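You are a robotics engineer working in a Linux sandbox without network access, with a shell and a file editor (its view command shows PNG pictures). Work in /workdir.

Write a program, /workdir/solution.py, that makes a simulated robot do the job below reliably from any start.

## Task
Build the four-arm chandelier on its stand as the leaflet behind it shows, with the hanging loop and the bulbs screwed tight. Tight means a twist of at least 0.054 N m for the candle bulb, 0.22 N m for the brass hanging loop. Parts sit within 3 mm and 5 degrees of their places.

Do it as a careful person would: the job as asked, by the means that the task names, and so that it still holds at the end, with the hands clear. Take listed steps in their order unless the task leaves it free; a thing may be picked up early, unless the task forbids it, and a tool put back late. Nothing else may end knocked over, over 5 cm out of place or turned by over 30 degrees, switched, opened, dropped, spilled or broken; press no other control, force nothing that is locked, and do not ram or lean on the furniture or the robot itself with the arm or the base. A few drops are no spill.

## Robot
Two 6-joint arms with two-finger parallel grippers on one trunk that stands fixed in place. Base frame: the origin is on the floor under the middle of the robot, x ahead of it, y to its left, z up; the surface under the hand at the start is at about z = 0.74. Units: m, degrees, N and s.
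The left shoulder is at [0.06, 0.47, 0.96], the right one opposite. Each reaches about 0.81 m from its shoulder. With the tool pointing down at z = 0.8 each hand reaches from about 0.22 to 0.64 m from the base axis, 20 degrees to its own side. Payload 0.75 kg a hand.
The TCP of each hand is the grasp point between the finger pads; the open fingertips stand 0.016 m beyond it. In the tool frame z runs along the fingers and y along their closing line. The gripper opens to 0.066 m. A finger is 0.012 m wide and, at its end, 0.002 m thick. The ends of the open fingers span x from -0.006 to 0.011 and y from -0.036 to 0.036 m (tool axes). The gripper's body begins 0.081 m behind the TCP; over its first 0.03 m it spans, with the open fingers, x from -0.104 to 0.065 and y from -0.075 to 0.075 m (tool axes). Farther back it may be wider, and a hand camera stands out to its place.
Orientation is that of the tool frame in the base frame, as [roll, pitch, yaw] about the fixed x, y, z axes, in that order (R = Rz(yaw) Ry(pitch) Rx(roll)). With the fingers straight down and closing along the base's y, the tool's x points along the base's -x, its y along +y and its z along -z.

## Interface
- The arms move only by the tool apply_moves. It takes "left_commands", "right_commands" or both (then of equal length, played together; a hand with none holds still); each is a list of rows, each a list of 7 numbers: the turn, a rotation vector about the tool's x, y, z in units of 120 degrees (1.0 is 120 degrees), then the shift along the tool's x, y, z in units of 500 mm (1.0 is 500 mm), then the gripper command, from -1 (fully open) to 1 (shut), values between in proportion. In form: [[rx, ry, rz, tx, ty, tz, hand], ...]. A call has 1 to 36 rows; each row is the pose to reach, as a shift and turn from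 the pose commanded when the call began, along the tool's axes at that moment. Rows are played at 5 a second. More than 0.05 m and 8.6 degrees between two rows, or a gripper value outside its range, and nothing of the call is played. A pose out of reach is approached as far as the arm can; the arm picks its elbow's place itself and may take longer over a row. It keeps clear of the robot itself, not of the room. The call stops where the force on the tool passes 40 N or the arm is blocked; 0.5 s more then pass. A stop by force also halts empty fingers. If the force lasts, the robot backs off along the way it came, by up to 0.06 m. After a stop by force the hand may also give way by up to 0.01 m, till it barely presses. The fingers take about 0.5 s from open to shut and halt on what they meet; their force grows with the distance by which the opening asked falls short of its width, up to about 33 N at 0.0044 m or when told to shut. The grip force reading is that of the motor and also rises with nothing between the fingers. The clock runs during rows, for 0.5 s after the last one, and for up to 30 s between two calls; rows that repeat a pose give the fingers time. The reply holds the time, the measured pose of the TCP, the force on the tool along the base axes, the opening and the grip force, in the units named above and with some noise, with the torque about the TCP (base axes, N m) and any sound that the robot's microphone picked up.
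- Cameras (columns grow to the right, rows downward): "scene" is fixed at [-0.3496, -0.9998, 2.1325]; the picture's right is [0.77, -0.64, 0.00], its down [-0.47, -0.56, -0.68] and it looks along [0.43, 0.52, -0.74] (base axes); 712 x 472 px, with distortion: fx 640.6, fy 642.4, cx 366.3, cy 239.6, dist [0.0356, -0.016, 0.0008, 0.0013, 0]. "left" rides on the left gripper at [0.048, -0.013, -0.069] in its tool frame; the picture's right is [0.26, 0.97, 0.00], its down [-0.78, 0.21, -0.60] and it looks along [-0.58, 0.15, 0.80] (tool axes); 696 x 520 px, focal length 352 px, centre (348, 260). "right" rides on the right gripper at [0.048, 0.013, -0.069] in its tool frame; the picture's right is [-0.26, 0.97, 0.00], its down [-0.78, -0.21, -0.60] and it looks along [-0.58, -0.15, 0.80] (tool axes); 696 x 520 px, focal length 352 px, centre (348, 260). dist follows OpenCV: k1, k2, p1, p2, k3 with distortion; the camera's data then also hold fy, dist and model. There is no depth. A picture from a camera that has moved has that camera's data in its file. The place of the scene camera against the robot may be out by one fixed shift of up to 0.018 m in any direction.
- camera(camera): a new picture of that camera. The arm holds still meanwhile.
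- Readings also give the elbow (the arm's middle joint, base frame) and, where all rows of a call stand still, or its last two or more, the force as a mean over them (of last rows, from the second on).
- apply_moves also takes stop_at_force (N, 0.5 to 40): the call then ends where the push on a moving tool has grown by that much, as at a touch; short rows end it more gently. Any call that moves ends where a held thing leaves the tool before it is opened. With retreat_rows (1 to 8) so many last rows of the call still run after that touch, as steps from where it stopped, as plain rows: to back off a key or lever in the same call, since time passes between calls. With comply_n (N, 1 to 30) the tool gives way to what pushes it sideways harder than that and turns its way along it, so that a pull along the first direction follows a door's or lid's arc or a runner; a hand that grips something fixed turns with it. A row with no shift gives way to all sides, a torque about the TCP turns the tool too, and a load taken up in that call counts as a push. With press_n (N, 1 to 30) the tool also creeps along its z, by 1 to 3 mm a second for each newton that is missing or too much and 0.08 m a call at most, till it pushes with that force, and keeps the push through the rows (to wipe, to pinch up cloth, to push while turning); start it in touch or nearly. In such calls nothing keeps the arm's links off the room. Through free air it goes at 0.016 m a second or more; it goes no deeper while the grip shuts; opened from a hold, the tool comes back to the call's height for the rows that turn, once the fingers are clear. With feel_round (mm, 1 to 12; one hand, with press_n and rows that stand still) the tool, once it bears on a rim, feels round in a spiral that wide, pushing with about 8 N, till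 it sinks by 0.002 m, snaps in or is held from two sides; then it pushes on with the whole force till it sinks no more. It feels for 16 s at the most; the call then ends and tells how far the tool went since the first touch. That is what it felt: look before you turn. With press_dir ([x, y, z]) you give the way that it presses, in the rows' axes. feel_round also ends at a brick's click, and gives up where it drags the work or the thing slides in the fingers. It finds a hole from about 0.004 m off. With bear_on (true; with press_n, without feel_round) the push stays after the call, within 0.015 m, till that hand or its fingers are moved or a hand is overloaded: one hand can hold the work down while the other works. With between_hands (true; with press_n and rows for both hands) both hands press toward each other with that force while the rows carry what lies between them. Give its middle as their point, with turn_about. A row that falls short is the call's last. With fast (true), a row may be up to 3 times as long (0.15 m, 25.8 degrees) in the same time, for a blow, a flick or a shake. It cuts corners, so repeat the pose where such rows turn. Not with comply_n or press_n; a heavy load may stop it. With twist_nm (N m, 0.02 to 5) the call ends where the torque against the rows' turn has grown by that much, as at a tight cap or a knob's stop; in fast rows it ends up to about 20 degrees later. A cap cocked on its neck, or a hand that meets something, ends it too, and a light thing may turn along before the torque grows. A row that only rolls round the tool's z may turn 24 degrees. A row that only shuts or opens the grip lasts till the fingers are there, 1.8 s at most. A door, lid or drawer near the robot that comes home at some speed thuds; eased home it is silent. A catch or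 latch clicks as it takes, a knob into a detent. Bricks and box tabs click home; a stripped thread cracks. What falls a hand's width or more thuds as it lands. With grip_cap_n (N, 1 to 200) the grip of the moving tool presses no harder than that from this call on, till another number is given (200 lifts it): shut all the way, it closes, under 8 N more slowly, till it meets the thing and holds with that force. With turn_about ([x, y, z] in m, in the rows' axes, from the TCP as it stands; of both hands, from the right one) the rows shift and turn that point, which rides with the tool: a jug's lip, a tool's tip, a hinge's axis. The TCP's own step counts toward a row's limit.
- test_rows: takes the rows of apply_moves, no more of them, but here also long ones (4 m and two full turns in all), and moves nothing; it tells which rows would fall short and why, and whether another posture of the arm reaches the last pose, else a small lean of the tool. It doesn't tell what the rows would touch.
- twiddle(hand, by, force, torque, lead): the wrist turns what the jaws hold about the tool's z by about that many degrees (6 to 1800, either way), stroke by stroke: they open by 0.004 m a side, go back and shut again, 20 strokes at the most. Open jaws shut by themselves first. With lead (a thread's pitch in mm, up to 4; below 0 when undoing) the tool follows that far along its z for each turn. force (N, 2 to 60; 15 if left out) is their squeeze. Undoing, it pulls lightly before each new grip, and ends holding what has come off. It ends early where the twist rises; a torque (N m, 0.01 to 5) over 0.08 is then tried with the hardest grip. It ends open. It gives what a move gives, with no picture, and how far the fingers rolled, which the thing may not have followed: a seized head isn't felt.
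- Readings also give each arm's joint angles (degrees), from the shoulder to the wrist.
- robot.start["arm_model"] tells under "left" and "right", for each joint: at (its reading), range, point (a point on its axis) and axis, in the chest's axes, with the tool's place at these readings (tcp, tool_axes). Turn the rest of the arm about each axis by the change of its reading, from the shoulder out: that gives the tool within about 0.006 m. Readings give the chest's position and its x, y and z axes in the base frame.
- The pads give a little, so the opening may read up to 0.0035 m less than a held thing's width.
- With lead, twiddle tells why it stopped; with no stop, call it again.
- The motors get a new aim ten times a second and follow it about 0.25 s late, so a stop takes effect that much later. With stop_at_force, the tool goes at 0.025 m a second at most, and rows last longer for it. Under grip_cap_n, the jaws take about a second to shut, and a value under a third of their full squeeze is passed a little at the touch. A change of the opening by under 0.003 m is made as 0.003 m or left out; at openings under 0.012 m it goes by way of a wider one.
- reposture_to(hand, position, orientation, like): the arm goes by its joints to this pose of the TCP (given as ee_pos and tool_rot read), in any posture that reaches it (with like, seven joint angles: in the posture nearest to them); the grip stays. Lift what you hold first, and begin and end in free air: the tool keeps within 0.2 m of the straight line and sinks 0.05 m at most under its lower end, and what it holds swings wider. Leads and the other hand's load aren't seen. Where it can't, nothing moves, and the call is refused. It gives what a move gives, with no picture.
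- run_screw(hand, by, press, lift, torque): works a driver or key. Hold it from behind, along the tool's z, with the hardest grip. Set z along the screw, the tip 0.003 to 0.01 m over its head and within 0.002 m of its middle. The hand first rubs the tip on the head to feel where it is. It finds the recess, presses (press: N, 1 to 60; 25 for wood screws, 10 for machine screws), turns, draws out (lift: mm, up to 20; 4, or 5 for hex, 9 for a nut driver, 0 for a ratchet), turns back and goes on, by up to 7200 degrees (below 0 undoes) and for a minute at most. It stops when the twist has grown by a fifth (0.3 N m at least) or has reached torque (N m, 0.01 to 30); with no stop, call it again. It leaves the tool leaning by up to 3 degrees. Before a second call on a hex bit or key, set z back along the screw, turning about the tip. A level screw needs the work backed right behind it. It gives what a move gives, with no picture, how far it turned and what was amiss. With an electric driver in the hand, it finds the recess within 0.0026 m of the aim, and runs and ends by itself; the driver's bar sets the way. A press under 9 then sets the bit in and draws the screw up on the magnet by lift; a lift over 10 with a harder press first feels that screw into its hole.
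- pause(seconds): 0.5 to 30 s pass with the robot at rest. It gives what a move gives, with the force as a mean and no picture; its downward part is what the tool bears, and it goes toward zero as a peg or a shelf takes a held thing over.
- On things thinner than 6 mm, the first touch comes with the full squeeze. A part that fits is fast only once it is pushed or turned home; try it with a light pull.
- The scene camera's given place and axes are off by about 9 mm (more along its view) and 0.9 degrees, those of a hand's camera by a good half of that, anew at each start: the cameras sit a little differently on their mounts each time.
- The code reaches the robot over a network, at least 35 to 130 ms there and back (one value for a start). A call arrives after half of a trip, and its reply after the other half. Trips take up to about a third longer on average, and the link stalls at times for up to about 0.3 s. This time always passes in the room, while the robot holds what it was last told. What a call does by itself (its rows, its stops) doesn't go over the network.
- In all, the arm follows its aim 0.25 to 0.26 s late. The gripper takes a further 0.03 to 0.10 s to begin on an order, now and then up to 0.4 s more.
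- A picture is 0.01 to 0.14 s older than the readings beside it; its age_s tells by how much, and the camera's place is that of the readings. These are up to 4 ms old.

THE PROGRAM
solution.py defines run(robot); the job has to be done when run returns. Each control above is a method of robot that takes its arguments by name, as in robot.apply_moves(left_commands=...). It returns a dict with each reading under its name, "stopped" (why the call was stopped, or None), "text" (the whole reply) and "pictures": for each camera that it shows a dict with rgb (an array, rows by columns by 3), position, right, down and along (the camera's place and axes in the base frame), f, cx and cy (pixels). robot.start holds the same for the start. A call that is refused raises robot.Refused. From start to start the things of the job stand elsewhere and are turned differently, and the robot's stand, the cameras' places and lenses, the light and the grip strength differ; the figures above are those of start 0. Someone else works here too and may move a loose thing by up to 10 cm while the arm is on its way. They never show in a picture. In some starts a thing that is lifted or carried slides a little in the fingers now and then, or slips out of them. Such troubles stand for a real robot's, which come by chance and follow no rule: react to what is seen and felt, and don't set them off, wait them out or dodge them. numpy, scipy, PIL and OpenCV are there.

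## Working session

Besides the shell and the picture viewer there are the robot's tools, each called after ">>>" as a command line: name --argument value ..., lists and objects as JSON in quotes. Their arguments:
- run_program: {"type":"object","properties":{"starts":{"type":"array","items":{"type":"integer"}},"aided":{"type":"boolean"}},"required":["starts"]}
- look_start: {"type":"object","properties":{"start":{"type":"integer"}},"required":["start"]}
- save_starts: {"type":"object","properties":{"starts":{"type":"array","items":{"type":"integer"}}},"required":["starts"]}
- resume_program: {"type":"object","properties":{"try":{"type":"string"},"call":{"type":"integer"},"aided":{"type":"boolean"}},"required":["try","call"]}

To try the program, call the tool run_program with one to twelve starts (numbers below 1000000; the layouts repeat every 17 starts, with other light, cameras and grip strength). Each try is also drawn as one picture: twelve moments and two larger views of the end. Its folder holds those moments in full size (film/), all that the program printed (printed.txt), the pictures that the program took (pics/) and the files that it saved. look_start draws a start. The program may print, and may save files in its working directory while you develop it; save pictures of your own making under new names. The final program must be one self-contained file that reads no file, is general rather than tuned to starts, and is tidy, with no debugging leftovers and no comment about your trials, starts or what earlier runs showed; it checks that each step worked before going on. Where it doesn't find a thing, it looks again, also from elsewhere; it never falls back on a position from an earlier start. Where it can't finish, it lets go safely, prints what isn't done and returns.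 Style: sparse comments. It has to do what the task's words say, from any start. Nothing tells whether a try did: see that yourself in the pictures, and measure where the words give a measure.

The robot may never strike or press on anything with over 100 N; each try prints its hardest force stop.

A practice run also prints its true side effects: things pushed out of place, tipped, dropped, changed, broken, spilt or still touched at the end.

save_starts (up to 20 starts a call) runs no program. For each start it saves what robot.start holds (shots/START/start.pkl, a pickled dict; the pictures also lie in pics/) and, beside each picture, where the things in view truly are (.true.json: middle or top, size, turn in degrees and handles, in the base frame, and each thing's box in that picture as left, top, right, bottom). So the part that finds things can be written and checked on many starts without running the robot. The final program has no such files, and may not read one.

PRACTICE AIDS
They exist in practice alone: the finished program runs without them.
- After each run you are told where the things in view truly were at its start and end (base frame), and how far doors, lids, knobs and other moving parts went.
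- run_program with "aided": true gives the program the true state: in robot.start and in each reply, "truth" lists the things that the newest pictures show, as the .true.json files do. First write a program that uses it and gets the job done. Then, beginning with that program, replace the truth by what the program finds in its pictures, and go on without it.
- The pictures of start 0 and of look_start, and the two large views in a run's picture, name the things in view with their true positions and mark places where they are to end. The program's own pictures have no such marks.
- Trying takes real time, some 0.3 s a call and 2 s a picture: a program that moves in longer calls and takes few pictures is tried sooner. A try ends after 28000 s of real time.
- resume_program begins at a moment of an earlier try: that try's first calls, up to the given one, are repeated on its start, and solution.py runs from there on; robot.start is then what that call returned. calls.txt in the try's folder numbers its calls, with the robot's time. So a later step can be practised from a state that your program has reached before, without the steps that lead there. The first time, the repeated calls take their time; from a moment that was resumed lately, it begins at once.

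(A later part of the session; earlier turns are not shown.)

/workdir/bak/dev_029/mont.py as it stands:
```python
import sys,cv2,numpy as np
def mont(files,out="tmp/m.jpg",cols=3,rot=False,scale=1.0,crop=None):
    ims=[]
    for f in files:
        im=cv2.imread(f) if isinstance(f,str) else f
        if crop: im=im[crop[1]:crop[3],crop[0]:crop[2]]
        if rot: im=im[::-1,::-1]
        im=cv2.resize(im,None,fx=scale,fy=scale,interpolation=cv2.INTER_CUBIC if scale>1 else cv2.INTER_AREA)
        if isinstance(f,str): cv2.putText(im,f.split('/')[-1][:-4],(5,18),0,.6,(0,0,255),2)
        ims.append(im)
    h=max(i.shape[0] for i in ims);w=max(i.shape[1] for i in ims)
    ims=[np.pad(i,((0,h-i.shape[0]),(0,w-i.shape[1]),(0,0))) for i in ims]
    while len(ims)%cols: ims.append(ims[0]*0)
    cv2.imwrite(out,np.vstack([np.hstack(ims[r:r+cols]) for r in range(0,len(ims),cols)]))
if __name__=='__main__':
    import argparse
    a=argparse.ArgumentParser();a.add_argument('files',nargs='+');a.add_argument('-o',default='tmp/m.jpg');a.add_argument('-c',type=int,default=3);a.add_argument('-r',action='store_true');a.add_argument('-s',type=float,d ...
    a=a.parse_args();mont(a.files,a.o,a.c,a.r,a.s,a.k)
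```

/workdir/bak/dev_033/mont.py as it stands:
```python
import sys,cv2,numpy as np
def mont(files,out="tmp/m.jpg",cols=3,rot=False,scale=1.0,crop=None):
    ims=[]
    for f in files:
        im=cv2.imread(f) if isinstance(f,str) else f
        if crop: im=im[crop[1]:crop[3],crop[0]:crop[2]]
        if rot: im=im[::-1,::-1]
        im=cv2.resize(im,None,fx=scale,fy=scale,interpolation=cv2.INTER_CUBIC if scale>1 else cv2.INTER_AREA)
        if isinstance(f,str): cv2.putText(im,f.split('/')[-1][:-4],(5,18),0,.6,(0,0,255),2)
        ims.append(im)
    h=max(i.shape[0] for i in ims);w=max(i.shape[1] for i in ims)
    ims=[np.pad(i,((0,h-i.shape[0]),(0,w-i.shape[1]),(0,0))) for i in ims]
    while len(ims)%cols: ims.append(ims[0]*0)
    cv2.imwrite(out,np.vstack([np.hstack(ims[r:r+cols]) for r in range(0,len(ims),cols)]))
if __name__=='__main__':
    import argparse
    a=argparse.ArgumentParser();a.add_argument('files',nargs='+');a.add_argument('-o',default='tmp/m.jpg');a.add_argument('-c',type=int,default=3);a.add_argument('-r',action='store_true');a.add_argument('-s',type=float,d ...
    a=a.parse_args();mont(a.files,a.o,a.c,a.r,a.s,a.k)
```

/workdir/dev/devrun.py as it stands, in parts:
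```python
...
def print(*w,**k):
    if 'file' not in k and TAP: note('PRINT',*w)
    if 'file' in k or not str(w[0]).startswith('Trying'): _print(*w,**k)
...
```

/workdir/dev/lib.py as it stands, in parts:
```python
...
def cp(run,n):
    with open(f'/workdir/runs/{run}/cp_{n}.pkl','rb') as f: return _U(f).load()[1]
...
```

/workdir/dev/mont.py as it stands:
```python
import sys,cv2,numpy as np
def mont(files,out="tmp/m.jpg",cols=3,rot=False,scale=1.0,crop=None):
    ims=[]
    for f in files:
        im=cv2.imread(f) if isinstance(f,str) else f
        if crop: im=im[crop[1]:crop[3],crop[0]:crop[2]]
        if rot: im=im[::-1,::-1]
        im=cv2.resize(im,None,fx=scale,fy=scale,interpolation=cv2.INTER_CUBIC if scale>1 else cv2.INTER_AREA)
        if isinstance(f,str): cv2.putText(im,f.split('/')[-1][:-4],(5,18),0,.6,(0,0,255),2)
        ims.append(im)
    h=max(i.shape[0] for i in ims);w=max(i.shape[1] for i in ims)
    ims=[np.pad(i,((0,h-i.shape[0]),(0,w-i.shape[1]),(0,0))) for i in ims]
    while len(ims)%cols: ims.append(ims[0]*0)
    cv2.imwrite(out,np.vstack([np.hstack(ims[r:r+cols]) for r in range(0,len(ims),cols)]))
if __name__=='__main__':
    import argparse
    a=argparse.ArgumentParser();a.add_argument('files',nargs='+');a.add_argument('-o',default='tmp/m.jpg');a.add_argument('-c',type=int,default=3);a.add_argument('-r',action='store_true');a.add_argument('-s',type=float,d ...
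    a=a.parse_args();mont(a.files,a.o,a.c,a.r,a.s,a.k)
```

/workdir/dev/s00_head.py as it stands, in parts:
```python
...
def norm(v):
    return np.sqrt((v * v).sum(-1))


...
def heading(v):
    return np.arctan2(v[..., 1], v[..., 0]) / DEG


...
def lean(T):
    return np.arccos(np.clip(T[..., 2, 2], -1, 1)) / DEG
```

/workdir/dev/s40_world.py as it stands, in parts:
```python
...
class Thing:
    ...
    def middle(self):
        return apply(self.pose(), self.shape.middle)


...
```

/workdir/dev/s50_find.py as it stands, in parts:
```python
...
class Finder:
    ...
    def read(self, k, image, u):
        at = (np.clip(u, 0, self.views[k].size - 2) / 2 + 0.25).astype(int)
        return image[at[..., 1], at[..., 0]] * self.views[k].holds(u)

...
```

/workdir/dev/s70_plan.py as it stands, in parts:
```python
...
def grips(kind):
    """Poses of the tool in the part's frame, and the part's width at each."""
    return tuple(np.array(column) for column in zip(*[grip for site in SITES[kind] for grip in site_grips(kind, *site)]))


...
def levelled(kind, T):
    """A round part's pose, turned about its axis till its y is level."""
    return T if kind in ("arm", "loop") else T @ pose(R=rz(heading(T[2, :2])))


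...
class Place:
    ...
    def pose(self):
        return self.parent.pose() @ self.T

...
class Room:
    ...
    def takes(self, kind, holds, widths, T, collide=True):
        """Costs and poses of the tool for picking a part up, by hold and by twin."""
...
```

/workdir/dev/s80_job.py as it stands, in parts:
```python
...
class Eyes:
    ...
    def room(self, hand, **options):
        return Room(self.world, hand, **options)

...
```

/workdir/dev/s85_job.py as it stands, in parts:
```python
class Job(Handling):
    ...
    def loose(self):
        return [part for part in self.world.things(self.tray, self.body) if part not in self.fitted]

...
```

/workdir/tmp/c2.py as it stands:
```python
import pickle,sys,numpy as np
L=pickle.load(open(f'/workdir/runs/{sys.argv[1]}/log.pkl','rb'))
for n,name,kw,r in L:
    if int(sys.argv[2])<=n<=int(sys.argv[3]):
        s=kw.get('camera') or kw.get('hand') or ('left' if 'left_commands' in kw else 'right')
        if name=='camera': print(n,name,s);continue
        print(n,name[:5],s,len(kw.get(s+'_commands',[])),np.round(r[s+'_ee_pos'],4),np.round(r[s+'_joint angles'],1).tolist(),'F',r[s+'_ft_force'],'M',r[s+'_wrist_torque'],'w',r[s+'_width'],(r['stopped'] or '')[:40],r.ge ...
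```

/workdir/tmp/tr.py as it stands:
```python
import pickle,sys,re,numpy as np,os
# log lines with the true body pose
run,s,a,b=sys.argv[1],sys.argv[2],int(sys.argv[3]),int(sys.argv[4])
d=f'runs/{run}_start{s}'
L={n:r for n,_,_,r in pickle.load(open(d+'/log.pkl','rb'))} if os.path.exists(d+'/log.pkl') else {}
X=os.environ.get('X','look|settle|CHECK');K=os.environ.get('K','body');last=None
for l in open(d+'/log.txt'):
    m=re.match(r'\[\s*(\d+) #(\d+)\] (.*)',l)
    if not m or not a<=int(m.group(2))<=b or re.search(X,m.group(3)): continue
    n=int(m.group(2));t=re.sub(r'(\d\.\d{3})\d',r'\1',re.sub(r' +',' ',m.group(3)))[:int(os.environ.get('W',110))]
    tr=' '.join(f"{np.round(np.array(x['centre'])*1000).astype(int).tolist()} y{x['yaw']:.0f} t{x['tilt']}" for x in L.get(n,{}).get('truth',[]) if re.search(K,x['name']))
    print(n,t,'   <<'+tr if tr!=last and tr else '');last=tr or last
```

```bash
cd /workdir; python - <<'E'
import cv2,numpy as np,glob
ims=[]
for n in (354,356,360,487,599,612):
    f=f'runs/033_start204/v_{n}.jpg'
    im=cv2.imread(f)
    if im is None: print('no',n);continue
    c=cv2.resize(im[230:450,260:460],None,fx=2.4,fy=2.4,interpolation=cv2.INTER_CUBIC);cv2.putText(c,str(n),(5,20),0,.7,(0,0,255),2);ims.append(c)
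ims+= [ims[0]*0]*(-len(ims)%3)
cv2.imwrite('tmp/m.jpg',np.vstack([np.hstack(ims[k:k+3]) for k in range(0,len(ims),3)]))
E
python tmp/c2.py 033_start204 350 356 | cut -c1-140;K='zz' W=120 X=settle python tmp/tr.py 033 204 352 356;K='zz' W=120 X=settle python tmp/tr.py 033 204 597 612
```

```text
no 599
350 apply right 3 [0.4004 0.0108 0.7926] [49.1, 60.3, 0.0, 43.8, 17.4, 75.0, 91.2] F [-18.0, -21.5, 1.7] M [0.27, -0.17, -0.1] w 0.0168  
351 apply right 2 [0.4017 0.0106 0.7971] [49.0, 59.5, 0.0, 44.6, 17.4, 74.5, 90.4] F [4.2, 5.9, -7.7] M [0.19, -0.15, -0.13] w 0.0168  
352 apply right 2 [0.4022 0.0107 0.7974] [49.0, 59.4, 0.0, 44.6, 17.4, 74.4, 90.3] F [19.1, 22.9, 0.5] M [-0.17, 0.23, 0.09] w 0.0041  
353 apply right 6 [0.4021 0.0107 0.8234] [49.0, 57.9, 0.0, 42.5, 17.2, 78.2, 91.2] F [0.6, 0.0, -8.9] M [0.31, -0.14, -0.09] w 0.0041  
354 camera right
355 apply right 32 [ 0.3451 -0.1361  1.0056] [54.9, 13.0, 0.0, 84.4, -12.2, 78.8, -102.8] F [1.7, 1.5, 4.9] M [-0.28, 0.12, -0.08] w 0.0051 
356 camera right
352 shut 0.000 width 0.004 for 0.007 
354  look 354 right tra1.00 loo0.88 
354 watch loop 0.881 [-0.5 -0.5 0. 0.6 0.3 0.4] 
354 CHECKPOINT mount loop 0 
354 deliver loop right 2.176 fit 
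356  look 356 right tra0.73 bod0.70 arm0.84 arm0.89 bal0.56 loo0.35 pan0.67 
356  look 356 right tra0.73 bod0.70 arm0.85 arm0.89 bal0.56 loo0.65 pan0.67 
356 watch loop 0.648 [ 7.5 -1.9 3.4 2.4 8.1 0.3] 
356 locate 0.871 
356 PRINT Trying again: the loop has slid in the fingers. 
356 CHECKPOINT mount loop 0 
356 deliver loop right 0.535 fit 
597  look 593 left fin0.97 fin0.76 tra0.55 loo0.69 pan0.53 sle0.57 sle0.75 bul0.69 bul0.82 
597  look 595 left fin0.98 fin0.84 tra0.69 loo0.47 pan0.74 pan0.62 pan0.30 pan0.44 sle0.14 sle0.72 bul0.80 bul0.64 bul0.27 
597  look 597 left fin0.89 fin0.95 tra0.83 loo0.40 pan0.75 pan0.65 sle0.67 sle0.71 bul0.85 
597  look 593 left fin0.97 fin0.77 tra0.76 bod0.68 arm0.57 arm0.84 arm0.76 arm0.73 pla0.65 bal0.64 bea0.43 loo0.71 pan0.67 p 
597  look 595 left fin0.99 fin0.84 tra0.82 bod0.69 arm0.69 arm0.77 arm0.75 arm0.74 pla0.58 bal0.81 bea0.78 loo0.45 pan0.74 p 
597  look 597 left fin0.89 fin0.95 tra0.87 bod0.65 arm0.65 arm0.71 arm0.69 arm0.79 pla0.57 bal0.80 bea0.79 loo0.43 pan0.76 p 
597 found body [ 0.352 -0.143 0.752] lean 0.300 yaw 10 score 0.470 
597 CHECKPOINT mount loop 0 
597 deliver loop right 0.567 fit 
601  look 601 right tra0.74 bod0.78 arm0.73 arm0.78 arm0.82 pla0.85 bal0.40 bea0.47 loo0.65 
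601 watch loop 0.649 [ 0.2 0.4 -0. -0.2 0.2 0. ] 
601 locate 0.795 
603  look 603 right tra0.75 bod0.81 arm0.75 arm0.77 arm0.82 pla0.81 bal0.39 bea0.57 loo0.76 
603 watch loop 0.764 [ 0.1 0.3 -0. -0.4 -0.1 0.1] 
603 locate 0.791 
611 probe loop 0 miss 0.000 depth 0.004 off [-0.002 -0. ] w 0.000 
612  look 612 right tra0.74 bod0.84 arm0.72 arm0.76 arm0.83 pla0.76 bal0.37 bea0.72 loo0.85 
612 sunk loop 0.853 depth 0.004 droop -0.235 off [-0.001 0.001] w 0.000 [ WARN:0@0.068] global loadsave.cpp:275 findDecoder imread_('runs/033_start204/v_599.jpg'): can't open/read file: check file path/integrity
```

View /workdir/tmp/m.jpg

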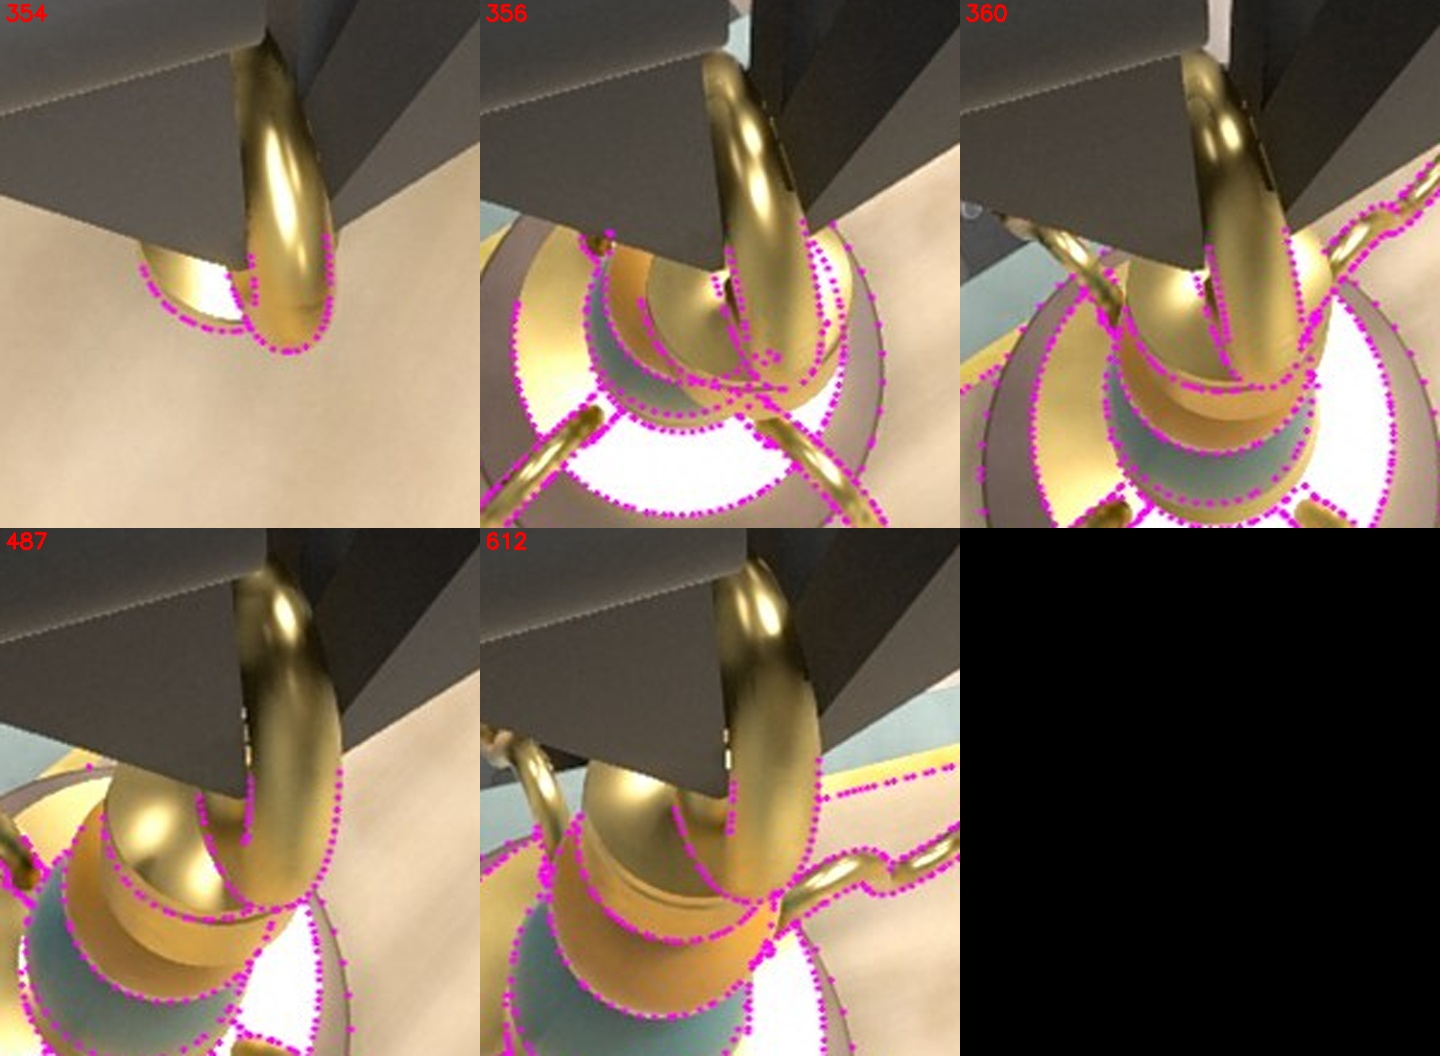

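```bash
cd /workdir; sed -n '/^class World/,$p' dev/s40_world.py
```

```text
class World:
    def __init__(self):
        self.belief = Belief()
        self.tray = Thing(self.belief, "tray")
        self.parts = [Thing(self.belief, kind) for kind, count in COUNTS.items() for _ in range(count)]
        self.body, self.leaflet = self.parts[0], None

    def things(self, *but):
        return [t for t in [self.tray] + self.parts if all(c.known for c in t.carriers()) and t not in but]

    def obstacles(self, *but):
        """The known things, and a lost chandelier where it was last seen."""
        lost = not self.body.known and self.body.last is not None
        return self.things(*but) + [t for t in self.parts if lost and t not in but and self.body in t.carriers()
                                    and (t.known or t is self.body)]

    def tray_edge(self, X):
        """How far points lie within the tray's nearest edge, and the way out over it."""
        local = apply(inv(self.tray.pose()), X)[..., :2]
        depth = self.tray.shape.high[:2] - np.abs(local)
        return depth.min(-1), (np.sign(local) * (depth == depth.min(-1)[..., None])) @ self.tray.pose()[:3, :2].T

    def ground(self, X):
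        local = apply(inv(self.tray.pose()), X)[..., :2]
        return np.where((np.abs(local) < self.tray.shape.high[:2]).all(-1), TRAY, TABLE)

    def absorb(self, view, hint=None):
        """Corrects the belief by one picture."""
        hand, belief = view.hand, self.belief
        now, (hand.q, hand.width) = (hand.q, hand.width), (view.q, view.width)
        hand.fade()
        before, tries = belief.state(), []
        for doubt in (0, 0.25):
            belief.restore(before)
            belief.blur(hand.ids[:12], hand.PRIOR[:12] * doubt)
            self.correct(view, hint)
            agreement = view.agreement([t for t in self.things() if t.parent is not hand], 100)
            tries.append((agreement - doubt / 4, belief.state(), view.outlines, view.support))
            if agreement > 0.55 or agreement == UNSEEN:
                break
        _, best, view.outlines, view.support = max(tries, key=lambda entry: entry[0])
        belief.restore(best)
        view.over_tray = inv(self.tray.pose()) @ view.camera()
        hand.q, hand.width = now

    def spot(self, view, thing, plays, pivot=None, witnesses=None):
        """Takes a picture in, giving a thing more and more play until it fits; says how well it does."""
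        view.hand.fade()
        before, tries = self.belief.state(), []
        for k, play in enumerate(plays):
            self.belief.restore(before)
            thing.loosen(play, pivot)
            self.absorb(view)
            agreement = view.agreement(witnesses or [thing])
            tries.append((agreement - 0.06 * k, agreement, self.belief.state(), view.outlines, view.support))
            if agreement > 0.55 or agreement == UNSEEN:
                break
        _, agreement, best, view.outlines, view.support = max(tries, key=lambda entry: entry[0])
        self.belief.restore(best)
        return agreement

    def correct(self, view, extra):
        hand, belief = view.hand, self.belief
        saved, change = belief.saved(), np.zeros(Belief.SIZE)
        cov = belief.cov.copy()
        fingers = [Finger(hand, 1), Finger(hand, -1)] if hand.width > 0.06 else []
        things = fingers + self.things()

        def outline(thing):
            return Outline(view, thing.shape, thing.pose(), [] if thing in fingers else self.things(thing))

        outlines = {t: o for t in things for o in [outline(t)] if len(o) >= 10}
        relative = {t: t.jacobian() - hand.camera_jacobian() for t in things}

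        def doubt(thing):
            rows = outlines[thing].seen(hand.camera(), thing.pose())[3]
            return np.sqrt(np.mean((rows @ relative[thing] @ cov @ relative[thing].T * rows).sum(1)))

        def align(mover, group, extra):
            nonlocal change, cov
            J = relative[mover]
            X, n = (np.vstack(v) for v in zip(*[outlines[t].seen(hand.camera(), t.pose())[:3:2] for t in group]))
            S = J @ cov @ J.T
            twist = search(view, hand.camera(), X, n, S, extra, 3000 if extra else 500)
            gain = cov @ J.T @ np.linalg.pinv(S, 1e-12)
            change, cov = change + gain @ twist, cov - 0.999 * gain @ J @ cov
            belief.move(saved, change)

        def unsure(thing):
            scales = np.repeat([1, thing.shape.reach / 3], 3)
            return isinstance(thing.parent, Limb) or np.diag(cov)[thing.ids] @ scales ** 2 > (2 * MM) ** 2

        groups = {mover: [] for mover in things}
        for thing in outlines:
            groups[fingers[0] if thing in fingers else next(filter(unsure, thing.carriers()), self.tray)].append(thing)
        for mover, group in groups.items():
            if group and max(map(doubt, group)) > 2.5:
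                align(mover, group, extra if mover is self.tray else None)
                outlines.update({t: o for t in group for o in [outline(t)] if len(o) >= 10})

        used = dict(outlines)
        for width in (3, 2.5, 2, 1.5, 1.3, 1.3):
            camera = hand.camera()
            H, b = np.zeros_like(cov), np.zeros(Belief.SIZE)
            for thing, edges in used.items():
                rows, offsets, weights = edges.measure(camera, thing.pose(), width)
                J = relative[thing]
                information = rows.T @ (rows * weights[:, None])
                H += J.T @ information @ J
                b += J.T @ (rows.T @ (weights * offsets) + information @ J @ change)
            cov = np.linalg.solve(np.eye(Belief.SIZE) + belief.cov @ H, belief.cov)
            change = cov @ b
            belief.move(saved, change)
            if width < 2:
                support = {t: o.support(hand.camera(), t.pose()) for t, o in outlines.items()}
                used = {t: o for t, o in outlines.items() if support[t] > 0.3}
        belief.cov = (cov + cov.T) / 2
        view.outlines, view.support = outlines, support
```

```bash
cd /workdir; K='zz' W=110 X='look|settle|watch|locate|sunk|probe|stroke|step|down|rests|shut|grasp' python tmp/tr.py 033 210 28 620 | grep -v "found \(arm\|bulb\|sleeve\)\|CHECK\|deliver" | cut -c1-130 | head -80
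```

```text
28 found body [ 0.478 -0.08 0.752] lean 0.300 yaw 31 score 0.610 
28 found plate [ 0.273 -0.174 0.749] lean 20.100 yaw -22 score 0.920 
28 found baluster [0.337 0.012 0.752] lean 0.800 yaw -5 score 0.710 
28 found bead [0.473 0.082 0.752] lean 0.700 yaw -11 score 0.680 
28 found loop [0.549 0.082 0.751] lean 0.600 yaw 90 score 0.730 
28 found pan [ 0.564 -0.235 0.752] lean 0.000 yaw -8 score 0.800 
28 found pan [ 0.321 -0.089 0.752] lean 0.000 yaw -1 score 0.760 
28 found pan [ 0.294 -0.271 0.752] lean 0.000 yaw 2 score 0.700 
28 found pan [ 0.437 -0.296 0.752] lean 0.000 yaw -15 score 0.740 
28 berth [ 0.355 -0.149 0.752] from [ 0.478 -0.08 0.752] cost 2.004 
28 plan plate right cost 3.425 take 0.027 grip 5 put 
42 plan pan right cost 3.522 take 0.000 grip 4 put 
56 drag 0.171 right 14.686 turn -28.662 yaw to be 2.395 
62 lag [-0.001 -0.007 -0. ] 
71 found body [ 0.361 -0.144 0.752] lean 0.200 yaw -34 score 0.850 
71 room pan 0.865 0.025 
71 room baluster 0.563 0.015 
71 room pan 0.060 0.025 
71 room pan 0.000 0.025 
71 room sleeve 0.069 0.025 
71 plan arm left cost 2.810 take 0.060 grip 18 fit 
79 PRINT FORCED DROP arm 0 
82 PRINT Trying again: the arm slipped out of the fingers. 
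82 plan arm left cost 1.597 take 0.997 grip 101 meet 
89 meet 0.332 [0.386 0.069 0.832] 0.484 
91 plan arm right cost 0.001 take 0.001 grip 58 fit 
121 swing 1.461 right arm turn 43.832 from -33.476 at [ 0.36 -0.144 0.752] 
131 swung [ 0.354 -0.166 0.752] -6.733 
133 swung [ 0.354 -0.166 0.752] -6.958 
133 plan arm left cost 1.587 take 0.987 grip 101 meet 
141 meet 0.278 [0.404 0.073 0.816] 1.420 
143 plan arm right cost 0.003 take 0.003 grip 19 fit 
173 plan arm left cost 1.587 take 0.987 grip 80 meet 
181 meet 0.294 [0.326 0.081 0.814] 2.748 
183 plan arm right cost 0.010 take 0.010 grip 19 fit 
223 plan arm left cost 2.189 take 1.589 grip 101 meet 
231 meet 0.289 [ 0.477 -0.005 0.816] 1.760 
233 plan arm right cost 0.001 take 0.001 grip 19 fit 
277 plan plate right cost 0.538 take 0.067 grip 4 fit 
302 plan baluster right cost 0.168 take 0.056 grip 10 fit 
331 plan bead left cost 1.554 take 0.546 grip 3 fit 
366 plan loop left cost 3.310 take 0.062 grip 17 put 
386 plan loop right cost 0.002 take 0.002 grip 4 fit 
460 STOP apply_moves {'twist_nm': 0.12} stopped in row 24 (right hand): the torque grew by the amount asked; the c 
467 plan pan right cost 0.004 take 0.004 grip 4 fit 
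492 plan pan right cost 0.000 take 0.000 grip 4 fit 
518 plan pan right cost 0.000 take 0.000 grip 4 fit 
545 swing 1.081 right pan turn 32.440 from -7.478 at [ 0.353 -0.165 0.752] 
561 swung [ 0.335 -0.163 0.752] 11.802 
563 swung [ 0.335 -0.163 0.752] 11.818 
563 PRINT Trying again: no pan can be picked up. 
569 found pan [ 0.294 -0.271 0.752] lean 0.000 yaw -10 score 0.900 
569 swing 0.701 right pan turn 21.023 from 11.659 at [ 0.335 -0.162 0.752] 
579 swung [ 0.325 -0.165 0.752] 22.691 
581 swung [ 0.325 -0.165 0.752] 22.693 
581 PRINT Trying again: no pan can be picked up. 
587 found pan [ 0.294 -0.271 0.752] lean 0.000 yaw -2 score 0.800 
587 PRINT Trying again: no pan can be picked up. 
593 found pan [ 0.294 -0.271 0.752] lean 0.000 yaw -1 score 0.830 
593 PRINT Trying again: no pan can be picked up. 
600 found pan [ 0.294 -0.27 0.752] lean 0.000 yaw -2 score 0.860 
600 PRINT Trying again: no pan can be picked up. 
606 found pan [ 0.294 -0.271 0.752] lean 0.000 yaw -2 score 0.840 
606 PRINT Trying again: no pan can be picked up. 
612 found pan [ 0.294 -0.271 0.752] lean 0.000 yaw 1 score 0.840 
612 PRINT Trying again: no pan can be picked up. 
619 found pan [ 0.294 -0.271 0.752] lean 0.000 yaw -11 score 0.840 
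619 PRINT Giving up: the next pan cannot be fitted. 
620 PRINT Not done: 1 x pan not fitted; 4 x sleeve not fitted; 4 x bulb not fitted. 
620 cpu 173.413 mem ['453176'] 
```

```bash
cd /workdir; K='body' W=120 X='look|watch|locate|sunk|probe|stroke|step|down|rests|found (arm|bulb|sleeve)' python tmp/tr.py 033 205 89 169 | cut -c1-150;  python tmp/c2.py 033_start205 126 130 | cut -c1-150; python tmp/c2.py 033_start205 143 146 | cut -c1-150; echo; K='body' W=120 X='look|watch|locate|sunk|probe|stroke|step|down|rests|found (arm|bulb|sleeve)' python tmp/tr.py 033 215 80 119 | cut -c1-150; python tmp/c2.py 033_start215 92 96 | cut -c1-150
```

```text
89 CHECKPOINT body    <<[495, -105, 848] y-90 t0
89 berth [ 0.362 -0.16 0.752] from [ 0.496 -0.098 0.752] cost 1.672 
89 plan pan right cost 3.437 take 0.000 grip 4 put 
92 grasp pan support 0.660 moved [-0.7 3.3 0.3 0.4 -0.1 -0.1] 
95  settle [-0.595 -0.222 -1.427] q [-0.03 0.23 -0.09 0.23 0.11 -0.1 ] 
96 shut 0.001 width 0.053 for 0.054 
98 deliver pan right 3.441 put 
106 plan pan right cost 3.349 take 0.000 grip 4 put 
109 grasp pan support 0.747 moved [ 0.2 0.4 -0. -0. -0. 0. ] 
111  settle [-1.397 -0.556 -0.431] q [ 0.08 -0.04 0.21 -0.06 0.01 0.3 ] 
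112  settle [ 0.308 -0.284 0.401] q [ 0.01 -0.08 0.05 -0.19 -0.05 -0.07] 
113 shut 0.000 width 0.053 for 0.054 
115 deliver pan right 3.352 put 
122 drag 0.169 right 14.437 turn -44.535 yaw to be -89.183 
124 grasp body support 0.889 moved [ 0. -0.3 -0. 0. 0. -0. ] 
126  settle [-1.061 0.387 -1.224] q [ 0.12 0.01 0.22 -0.08 -0.14 0. ] 
127  settle [ 0.132 -0.027 -0.847] q [ 0.11 -0. 0.22 -0.43 -0.3 0.13] 
128 shut 0.000 width 0.009 for 0.009 
129 STOP apply_moves {} stopped in row 27 (right hand): the held thing left the tool; the commanded pose is now the measured    <<[417, -141, 848] y-5
138 found body [ 0.418 -0.135 0.752] lean 0.300 yaw -5 score 0.860 
138 CHECKPOINT body 
138 berth [ 0.362 -0.16 0.752] from [ 0.418 -0.135 0.752] cost 0.615 
138 drag 0.000 right 0.328 turn 5.699 yaw to be 0.817 
140 grasp body support 0.866 moved [-0.5 -0.3 -0. -0.1 0. 0.2] 
142  settle [-0.652 -0.819 -0.334] q [-0.08 -0.12 0.29 0.17 -0.09 0.02] 
143  settle [ 0.349 -0.079 0.992] q [-0.09 -0.14 0.04 0.15 -0.06 0.12] 
144 shut 0.001 width 0.009 for 0.009 
145 STOP apply_moves {} stopped in row 10 (right hand): the held thing left the tool; the commanded pose is now the measured    <<[410, -150, 848] y-5
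154 found body [ 0.412 -0.145 0.752] lean 0.300 yaw -10 score 0.840 
154 CHECKPOINT body 
154 berth [ 0.362 -0.16 0.752] from [ 0.412 -0.145 0.752] cost 0.588 
154 drag 0.000 right 0.298 turn 10.860 yaw to be 0.820 
156 grasp body support 0.869 moved [ 0.2 -0.3 -0. -0. 0.1 -0.1] 
158  settle [0.37 0.205 0.306] q [-0.06 -0.21 0.3 0.13 -0.5 -0.14] 
159 shut 0.000 width 0.009 for 0.009 
160 lag [-0.009 -0.001 -0. ]    <<[371, -163, 849] y-45 t1
169 found body [ 0.368 -0.16 0.752] lean 0.300 yaw 1 score 0.850    <<[366, -165, 848] y-45 t0
169 CHECKPOINT room 
169 room baluster 0.055 0.025 
169 room pan 0.000 0.025 
169 room pan 0.001 0.025 
169 room sleeve 0.212 0.025 
169 room sleeve 0.000 0.025 
169 room plate 0.000 0.025 
169 CHECKPOINT mount arm 0 
169 plan arm left cost 2.236 take 1.636 grip 101 meet 
126 apply right 2 [ 0.5014 -0.1148  0.8747] [40.1, 40.4, 0.0, 64.8, -3.8, 64.2, 27.3] F [-4.4, -3.0, 4.4] M [-0.34, 0.23, -0.03] w 0.0502  
127 apply right 2 [ 0.5002 -0.1143  0.8744] [40.0, 40.5, 0.0, 64.8, -3.4, 64.2, 27.1] F [-7.6, -4.9, 1.3] M [0.22, -0.32, 0.01] w 0.0502  
128 apply right 2 [ 0.5003 -0.1144  0.8742] [40.0, 40.5, 0.0, 64.9, -3.4, 64.2, 27.1] F [3.5, 4.0, 8.7] M [-0.42, 0.25, -0.07] w 0.0093  
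129 apply right 36 [ 0.3993 -0.1601  0.872 ] [47.0, 24.8, 0.0, 92.9, -12.4, 59.3, 72.2] F [0.4, -1.0, 1.6] M [-0.3, 0.2, -0.06] w 0.0 stopped in row 2
130 apply right 4 [ 0.4001 -0.1591  0.8738] [47.0, 24.8, 0.0, 92.6, -12.4, 59.5, 72.2] F [-0.1, -0.2, -7.8] M [0.26, -0.24, 0.08] w 0.0505  
143 apply right 2 [ 0.422  -0.1471  0.8758] [40.4, 32.9, 0.0, 77.4, 3.5, 72.4, 29.5] F [3.4, 2.8, 3.9] M [0.13, -0.12, -0.07] w 0.0496  
144 apply right 2 [ 0.4216 -0.1475  0.8753] [40.4, 32.9, 0.0, 77.5, 3.5, 72.4, 29.4] F [1.0, 0.8, 4.1] M [0.11, -0.15, 0.01] w 0.0096  
145 apply right 13 [ 0.3777 -0.1667  0.8743] [42.3, 25.0, 0.0, 91.3, 3.3, 66.8, 27.4] F [2.0, 2.2, 1.2] M [-0.27, 0.19, 0.04] w 0.0 stopped in row 10 
146 apply right 4 [ 0.3777 -0.1664  0.8745] [42.3, 25.0, 0.0, 91.3, 3.4, 66.8, 27.4] F [2.8, 2.8, -6.2] M [0.05, -0.17, -0.02] w 0.0502  

80 deliver pan right 3.294 put    <<[543, -110, 848] y-90 t0
87 drag 0.387 right 14.810 turn 36.062 yaw to be -9.784 
89 grasp body support 0.851 moved [-0.1 0.4 -0. -0. 0. -0.3] 
91  settle [ 0.569 -1.458 -0.855] q [-0.29 0.01 0.13 0.49 -0.06 -0.4 ] 
92  settle [ 0.349 -0.747 -0.603] q [-0.3 -0.05 0.2 0.76 -0.21 -0.35] 
93  settle [ 0.134 0.36 -0.355] q [-0.29 -0.04 0.15 1.05 -0.3 -0.38] 
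94 shut 0.000 width 0.009 for 0.009 
95 STOP apply_moves {} stopped in row 22 (right hand): the held thing left the tool; the commanded pose is now the measured    <<[496, -170, 848] y-13
104 found body [ 0.493 -0.177 0.752] lean 0.200 yaw -5 score 0.830 
104 CHECKPOINT body 
104 berth [ 0.413 -0.221 0.752] from [ 0.493 -0.177 0.752] cost 0.822 
104 drag 0.000 right 0.156 turn -5.043 yaw to be -9.768 
106 grasp body support 0.869 moved [-0.4 -0.1 -0. -0. 0. -0.3] 
108  settle [-0.536 -0.047 0.116] q [ 0.08 0.11 -0.21 -0.14 0.39 -0.03] 
109 shut 0.000 width 0.009 for 0.009 
110 lag [-0.003 -0.006 -0. ]    <<[421, -208, 849] y-126 t0
119 found body [ 0.415 -0.217 0.752] lean 0.200 yaw 9 score 0.720    <<[418, -210, 848] y-125 t0
119 CHECKPOINT room 
119 room bead 0.247 0.025 
119 room baluster 0.000 0.025 
119 room bulb 0.275 0.025 
119 room sleeve 0.000 0.025 
119 room pan 0.279 0.025 
119 room pan 0.000 0.025 
119 room bulb 0.000 0.025 
119 CHECKPOINT mount arm 0 
119 plan arm left cost 1.590 take 0.990 grip 101 meet 
92 apply right 2 [ 0.5434 -0.109   0.8771] [36.8, 44.8, 0.0, 57.1, -0.4, 61.9, 6.4] F [-15.5, -13.0, -1.1] M [0.26, -0.2, 0.03] w 0.0494  
93 apply right 2 [ 0.5436 -0.1101  0.8768] [36.9, 44.9, 0.0, 57.0, -0.7, 62.1, 6.4] F [-16.2, -13.3, -0.5] M [0.28, -0.22, 0.02] w 0.0494  
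94 apply right 2 [ 0.543  -0.1094  0.8771] [36.9, 44.9, 0.0, 57.0, -0.5, 62.1, 6.4] F [-14.6, -10.3, -0.3] M [0.29, -0.3, 0.07] w 0.0094  
95 apply right 36 [ 0.4745 -0.1738  0.8789] [33.6, 26.0, 0.0, 90.4, 6.8, 47.6, -20.3] F [5.7, 3.9, 3.9] M [-0.14, 0.21, 0.01] w 0.0 stopped in row 22 
96 apply right 4 [ 0.4743 -0.1739  0.8797] [33.6, 25.9, 0.0, 90.4, 6.9, 47.7, -20.3] F [1.9, 1.6, -5.9] M [-0.09, -0.12, 0.04] w 0.0502  
```

```bash
cd /workdir; K='zz' W=120 X='look|settle|watch|locate|sunk|probe|stroke|step|down|rests|shut|grasp|found (arm|bulb|sleeve)|deliver|CHECK' python tmp/tr.py 033 216 28 170 | cut -c1-150
```

```text
28 found body [ 0.482 -0.081 0.749] lean 1.500 yaw 20 score 0.430 
28 found plate [0.317 0.128 0.752] lean 0.000 yaw -5 score 0.910 
28 found baluster [0.392 0.127 0.752] lean 1.600 yaw -9 score 0.480 
28 found bead [ 0.281 -0.027 0.754] lean 0.800 yaw 11 score 0.680 
28 found loop [0.541 0.124 0.75 ] lean 0.500 yaw 89 score 0.570 
28 found pan [0.341 0.04 0.752] lean 0.000 yaw -9 score 0.860 
28 found pan [ 0.285 -0.152 0.752] lean 0.000 yaw -10 score 0.810 
28 found pan [ 0.564 -0.257 0.746] lean 3.600 yaw -2 score 0.770 
28 MISSING pan 
54 MISSING pan 
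54 berth [ 0.372 -0.173 0.752] from [ 0.481 -0.081 0.749] cost 1.450 
54 plan pan right cost 3.440 take 0.000 grip 4 put 
69 drag 0.163 right 13.663 turn -21.650 yaw to be -1.373 
79 lag [ 0. -0.006 -0. ] 
88 found body [ 0.378 -0.168 0.752] lean 0.200 yaw -26 score 0.660 
88 found pan [ 0.3 -0.266 0.752] lean 0.000 yaw -6 score 0.820 
88 room pan inf 0.025 
88 plan pan right cost 3.663 take 0.192 grip 5 put 
102 room sleeve inf 0.004 
102 plan sleeve right cost 3.637 take 0.000 grip 6 put 
116 room bead 0.000 0.025 
116 room pan inf 0.025 
116 PRINT Trying again: the pan cannot be moved out of the way. 
116 PRINT Trying again: the pan cannot be moved out of the way. 
116 PRINT Trying again: the pan cannot be moved out of the way. 
116 PRINT Trying again: the pan cannot be moved out of the way. 
116 PRINT Trying again: the pan cannot be moved out of the way. 
116 room pan 0.062 0.025 
116 room bulb 0.001 0.025 
116 room bulb 0.108 0.025 
116 room bulb 0.001 0.025 
116 plan arm left cost 1.599 take 0.999 grip 101 meet 
127 meet 0.291 [0.312 0.104 0.808] 3.973 
129 plan arm right cost 0.015 take 0.015 grip 58 fit 
159 swing 1.779 right arm turn 32.621 from -25.892 at [ 0.376 -0.168 0.752] 
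169 swung [ 0.358 -0.166 0.752] -5.312 
```

```bash
cd /workdir; export OMP_NUM_THREADS=1 OPENBLAS_NUM_THREADS=1; cat > tmp/why.py <<'E'
exec(open('/workdir/dev/lib.py').read())
np.set_printoptions(suppress=True,precision=3,linewidth=200)
for run,n,kind in (('033_start216',116,'pan'),('033_start210',545,'pan'),('033_start210',133,'pan'),('033_start204',838,'sleeve')):
    job=cp(run,n);print(run,n,'body',job.body.pose()[:3,3],heading(job.body.pose()[:,0]),'tray',job.tray.pose()[:3,3])
    for p in job.loose():
        d=norm((p.middle()-job.body.middle())[:2])
        if d<.2:
            s=''
            if p.kind==kind:
                for hand in job.hands:
                    T=levelled(p.kind,p.pose())
                    s+=f' {hand.side}: '
                    for name,kw in (('all',{}),('nobody',dict(without=[job.body,*job.fitted])),('noloose',dict(without=[q for q in job.loose() if q is not p])),('none',dict(without=[q for q in job.world.parts if q is not p]))):
                        s+=f"{name} {job.room(hand,snug=[p],**kw).takes(p.kind,*grips(p.kind),T)[0].min():.2f} "
            print('  ',p.kind,p.pose()[:3,3],round(d,3),round(float(lean(p.pose()))),s)
E
python tmp/why.py; python dev/mont.py runs/033_start210/film/11*.png runs/033_start216/film/01*.png runs/033_start204/film/11*.png -c 2 -s 1
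```

```text
033_start216 116 body [ 0.377 -0.168  0.752] -26.401415954341353 tray [ 0.427 -0.059  0.752]
   bead [ 0.28  -0.027  0.754] 0.171 1 
033_start210 545 body [ 0.353 -0.165  0.752] -7.478502005360007 tray [ 0.438 -0.104  0.752]
   pan [ 0.296 -0.271  0.752] 0.121 0  left: all inf nobody inf noloose inf none inf  right: all inf nobody 0.06 noloose inf none 0.06 
033_start210 133 body [ 0.354 -0.166  0.752] -6.958759228602424 tray [ 0.438 -0.104  0.752]
   baluster [0.337 0.012 0.752] 0.178 1 
   pan [ 0.296 -0.271  0.752] 0.121 0  left: all inf nobody inf noloose inf none inf  right: all 0.31 nobody 0.06 noloose 0.31 none 0.06 
   pan [ 0.437 -0.296  0.751] 0.155 0  left: all inf nobody inf noloose inf none inf  right: all 0.00 nobody 0.00 noloose 0.00 none 0.00 
033_start204 838 body [ 0.351 -0.142  0.752] 10.511272298729184 tray [ 0.442 -0.06   0.752]
```

View /workdir/tmp/m.jpg

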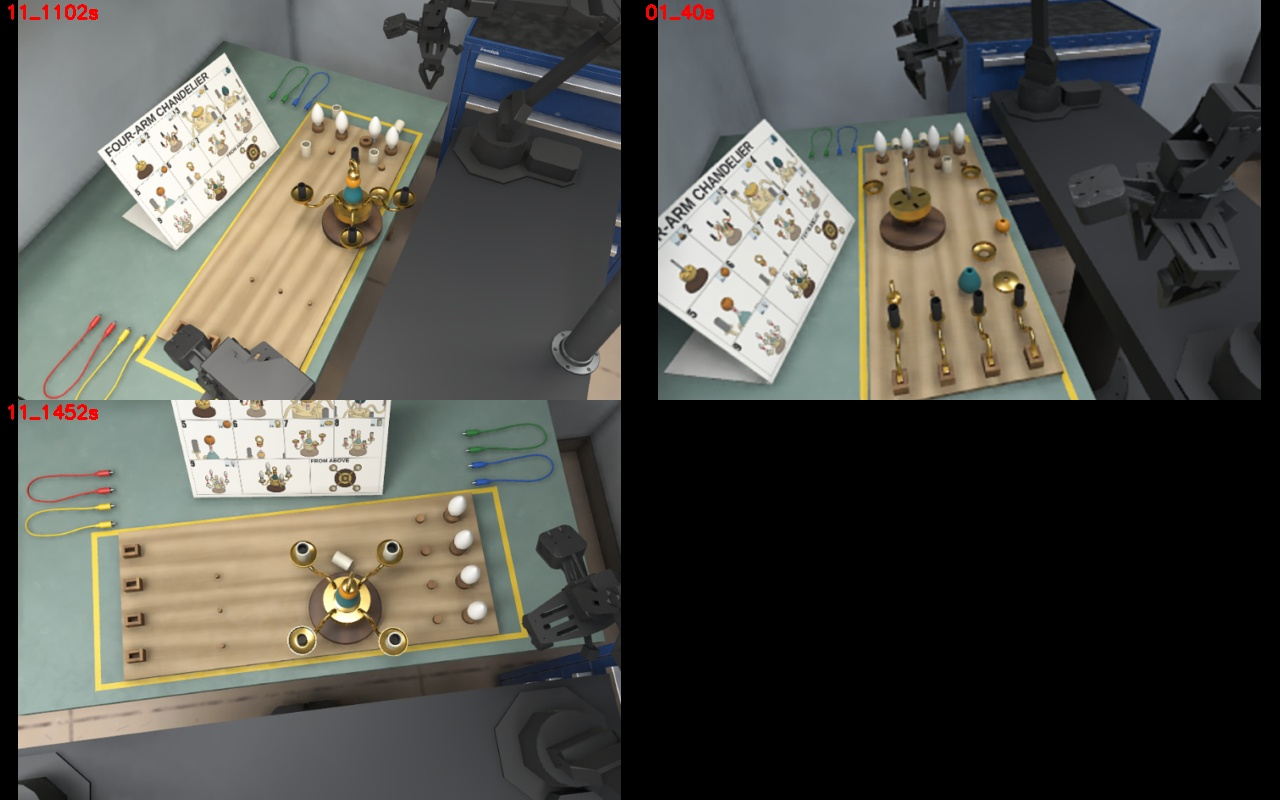

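```bash
cd /workdir; export OMP_NUM_THREADS=1 OPENBLAS_NUM_THREADS=1; grep -n "pan" runs/033_start216/log.txt | sed -n 1,200p | grep -v " look" | cut -c1-140 | head -40; grep -n "sleeve" runs/033_start204/log.txt | grep -v " look" | tail -32 | cut -c1-130
```

```text
58:[  46 #28] found pan [0.341 0.04  0.752] lean 0.0000 yaw -9 score 0.8600
59:[  46 #28] found pan [ 0.285 -0.152  0.752] lean 0.0000 yaw -10 score 0.8100
60:[  46 #28] found pan [ 0.564 -0.257  0.746] lean 3.6000 yaw -2 score 0.7700
61:[  46 #28] MISSING pan
82:[ 126 #54] MISSING pan
85:[ 126 #54] plan pan right cost 3.4408 take 0.0001 grip 4 put
87:[ 138 #56] grasp pan support 0.7233 moved [-0.8  0.6  0.1 -0.   0.2  0. ]
91:[ 144 #61] watch pan 0.7433 [-0.1  0.1 -0.3 -0.4 -1.  -0.1]
92:[ 144 #61] deliver pan right 3.4435 put
94:[ 155 #64] watch pan 0.7330 [ 0.2 -0.   0.1 -0.1  0.1 -0. ]
95:[ 158 #66] down pan height -0.0030 drop 0
98:[ 161 #69] rests pan 0.6195 [ 1.8  1.  -1.6  1.3 -0.9 -1.5]
115:[ 198 #88] found pan [ 0.3   -0.266  0.752] lean 0.0000 yaw -6 score 0.8200
117:[ 198 #88] room pan inf 0.0250
118:[ 198 #88] plan pan right cost 3.6633 take 0.1926 grip 5 put
120:[ 207 #90] grasp pan support 0.7221 moved [ 1.1 -0.1  0.5  0.9  0.2  0. ]
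124:[ 214 #95] watch pan 0.7208 [ 0.7 -0.3 -0.5  0.7  0.8  0.5]
125:[ 214 #95] deliver pan right 3.4689 put
127:[ 220 #97] watch pan 0.7219 [ 0.  -0.   0.   0.2  0.2  0.3]
128:[ 223 #99] down pan height -0.0010 drop 0
130:[ 226 #102] rests pan 0.7297 [-1.   0.3 -0.2  1.1  0.   0. ]
146:[ 249 #116] room pan inf 0.0250
147:[ 249 #116] PRINT Trying again: the pan cannot be moved out of the way.
148:[ 249 #116] PRINT Trying again: the pan cannot be moved out of the way.
149:[ 249 #116] PRINT Trying again: the pan cannot be moved out of the way.
150:[ 249 #116] PRINT Trying again: the pan cannot be moved out of the way.
151:[ 249 #116] PRINT Trying again: the pan cannot be moved out of the way.
152:[ 249 #116] room pan 0.0622 0.0250
981:[1301 #838] CHECKPOINT mount sleeve 3
988:[1314 #844] found sleeve [ 0.464 -0.16   0.763] lean 87.9000 yaw 140 score 0.6300
989:[1314 #844] CHECKPOINT mount sleeve 3
990:[1314 #844] swing 1.3787 right sleeve turn 41.3587 from 10.4556 at [ 0.351 -0.142  0.752]
992:[1326 #846] grasp sleeve support 0.8250 moved [ 0.2  0.   0.   0.  -0.   0.2]
1001:[1346 #856] PRINT Trying again: no sleeve can be picked up.
1002:[1346 #856] CHECKPOINT mount sleeve 3
1009:[1364 #862] found sleeve [ 0.463 -0.16   0.764] lean 89.0000 yaw 139 score 0.6100
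1010:[1364 #862] CHECKPOINT mount sleeve 3
1011:[1364 #862] PRINT Trying again: no sleeve can be picked up.
1012:[1364 #862] CHECKPOINT mount sleeve 3
1019:[1380 #868] found sleeve [ 0.463 -0.16   0.765] lean 90.0000 yaw 139 score 0.7300
1020:[1380 #868] CHECKPOINT mount sleeve 3
1021:[1380 #868] PRINT Trying again: no sleeve can be picked up.
1022:[1380 #868] CHECKPOINT mount sleeve 3
1029:[1396 #874] found sleeve [ 0.463 -0.16   0.765] lean 90.4000 yaw 140 score 0.7100
1030:[1396 #874] CHECKPOINT mount sleeve 3
1031:[1396 #874] PRINT Trying again: no sleeve can be picked up.
1032:[1396 #874] CHECKPOINT mount sleeve 3
1039:[1411 #880] found sleeve [ 0.463 -0.16   0.765] lean 91.9000 yaw 140 score 0.7100
1040:[1411 #880] CHECKPOINT mount sleeve 3
1041:[1411 #880] PRINT Trying again: no sleeve can be picked up.
1042:[1411 #880] CHECKPOINT mount sleeve 3
1049:[1426 #886] found sleeve [ 0.463 -0.16   0.764] lean 90.7000 yaw 140 score 0.7300
1050:[1426 #886] CHECKPOINT mount sleeve 3
1051:[1426 #886] PRINT Trying again: no sleeve can be picked up.
1052:[1426 #886] CHECKPOINT mount sleeve 3
1059:[1443 #892] found sleeve [ 0.463 -0.16   0.765] lean 91.2000 yaw 140 score 0.7300
1060:[1443 #892] CHECKPOINT mount sleeve 3
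1061:[1443 #892] PRINT Trying again: no sleeve can be picked up.
1062:[1443 #892] PRINT Giving up: the next sleeve cannot be fitted.
1064:[1452 #893] PRINT Not done: 1 x sleeve not fitted; 4 x bulb not fitted.
```

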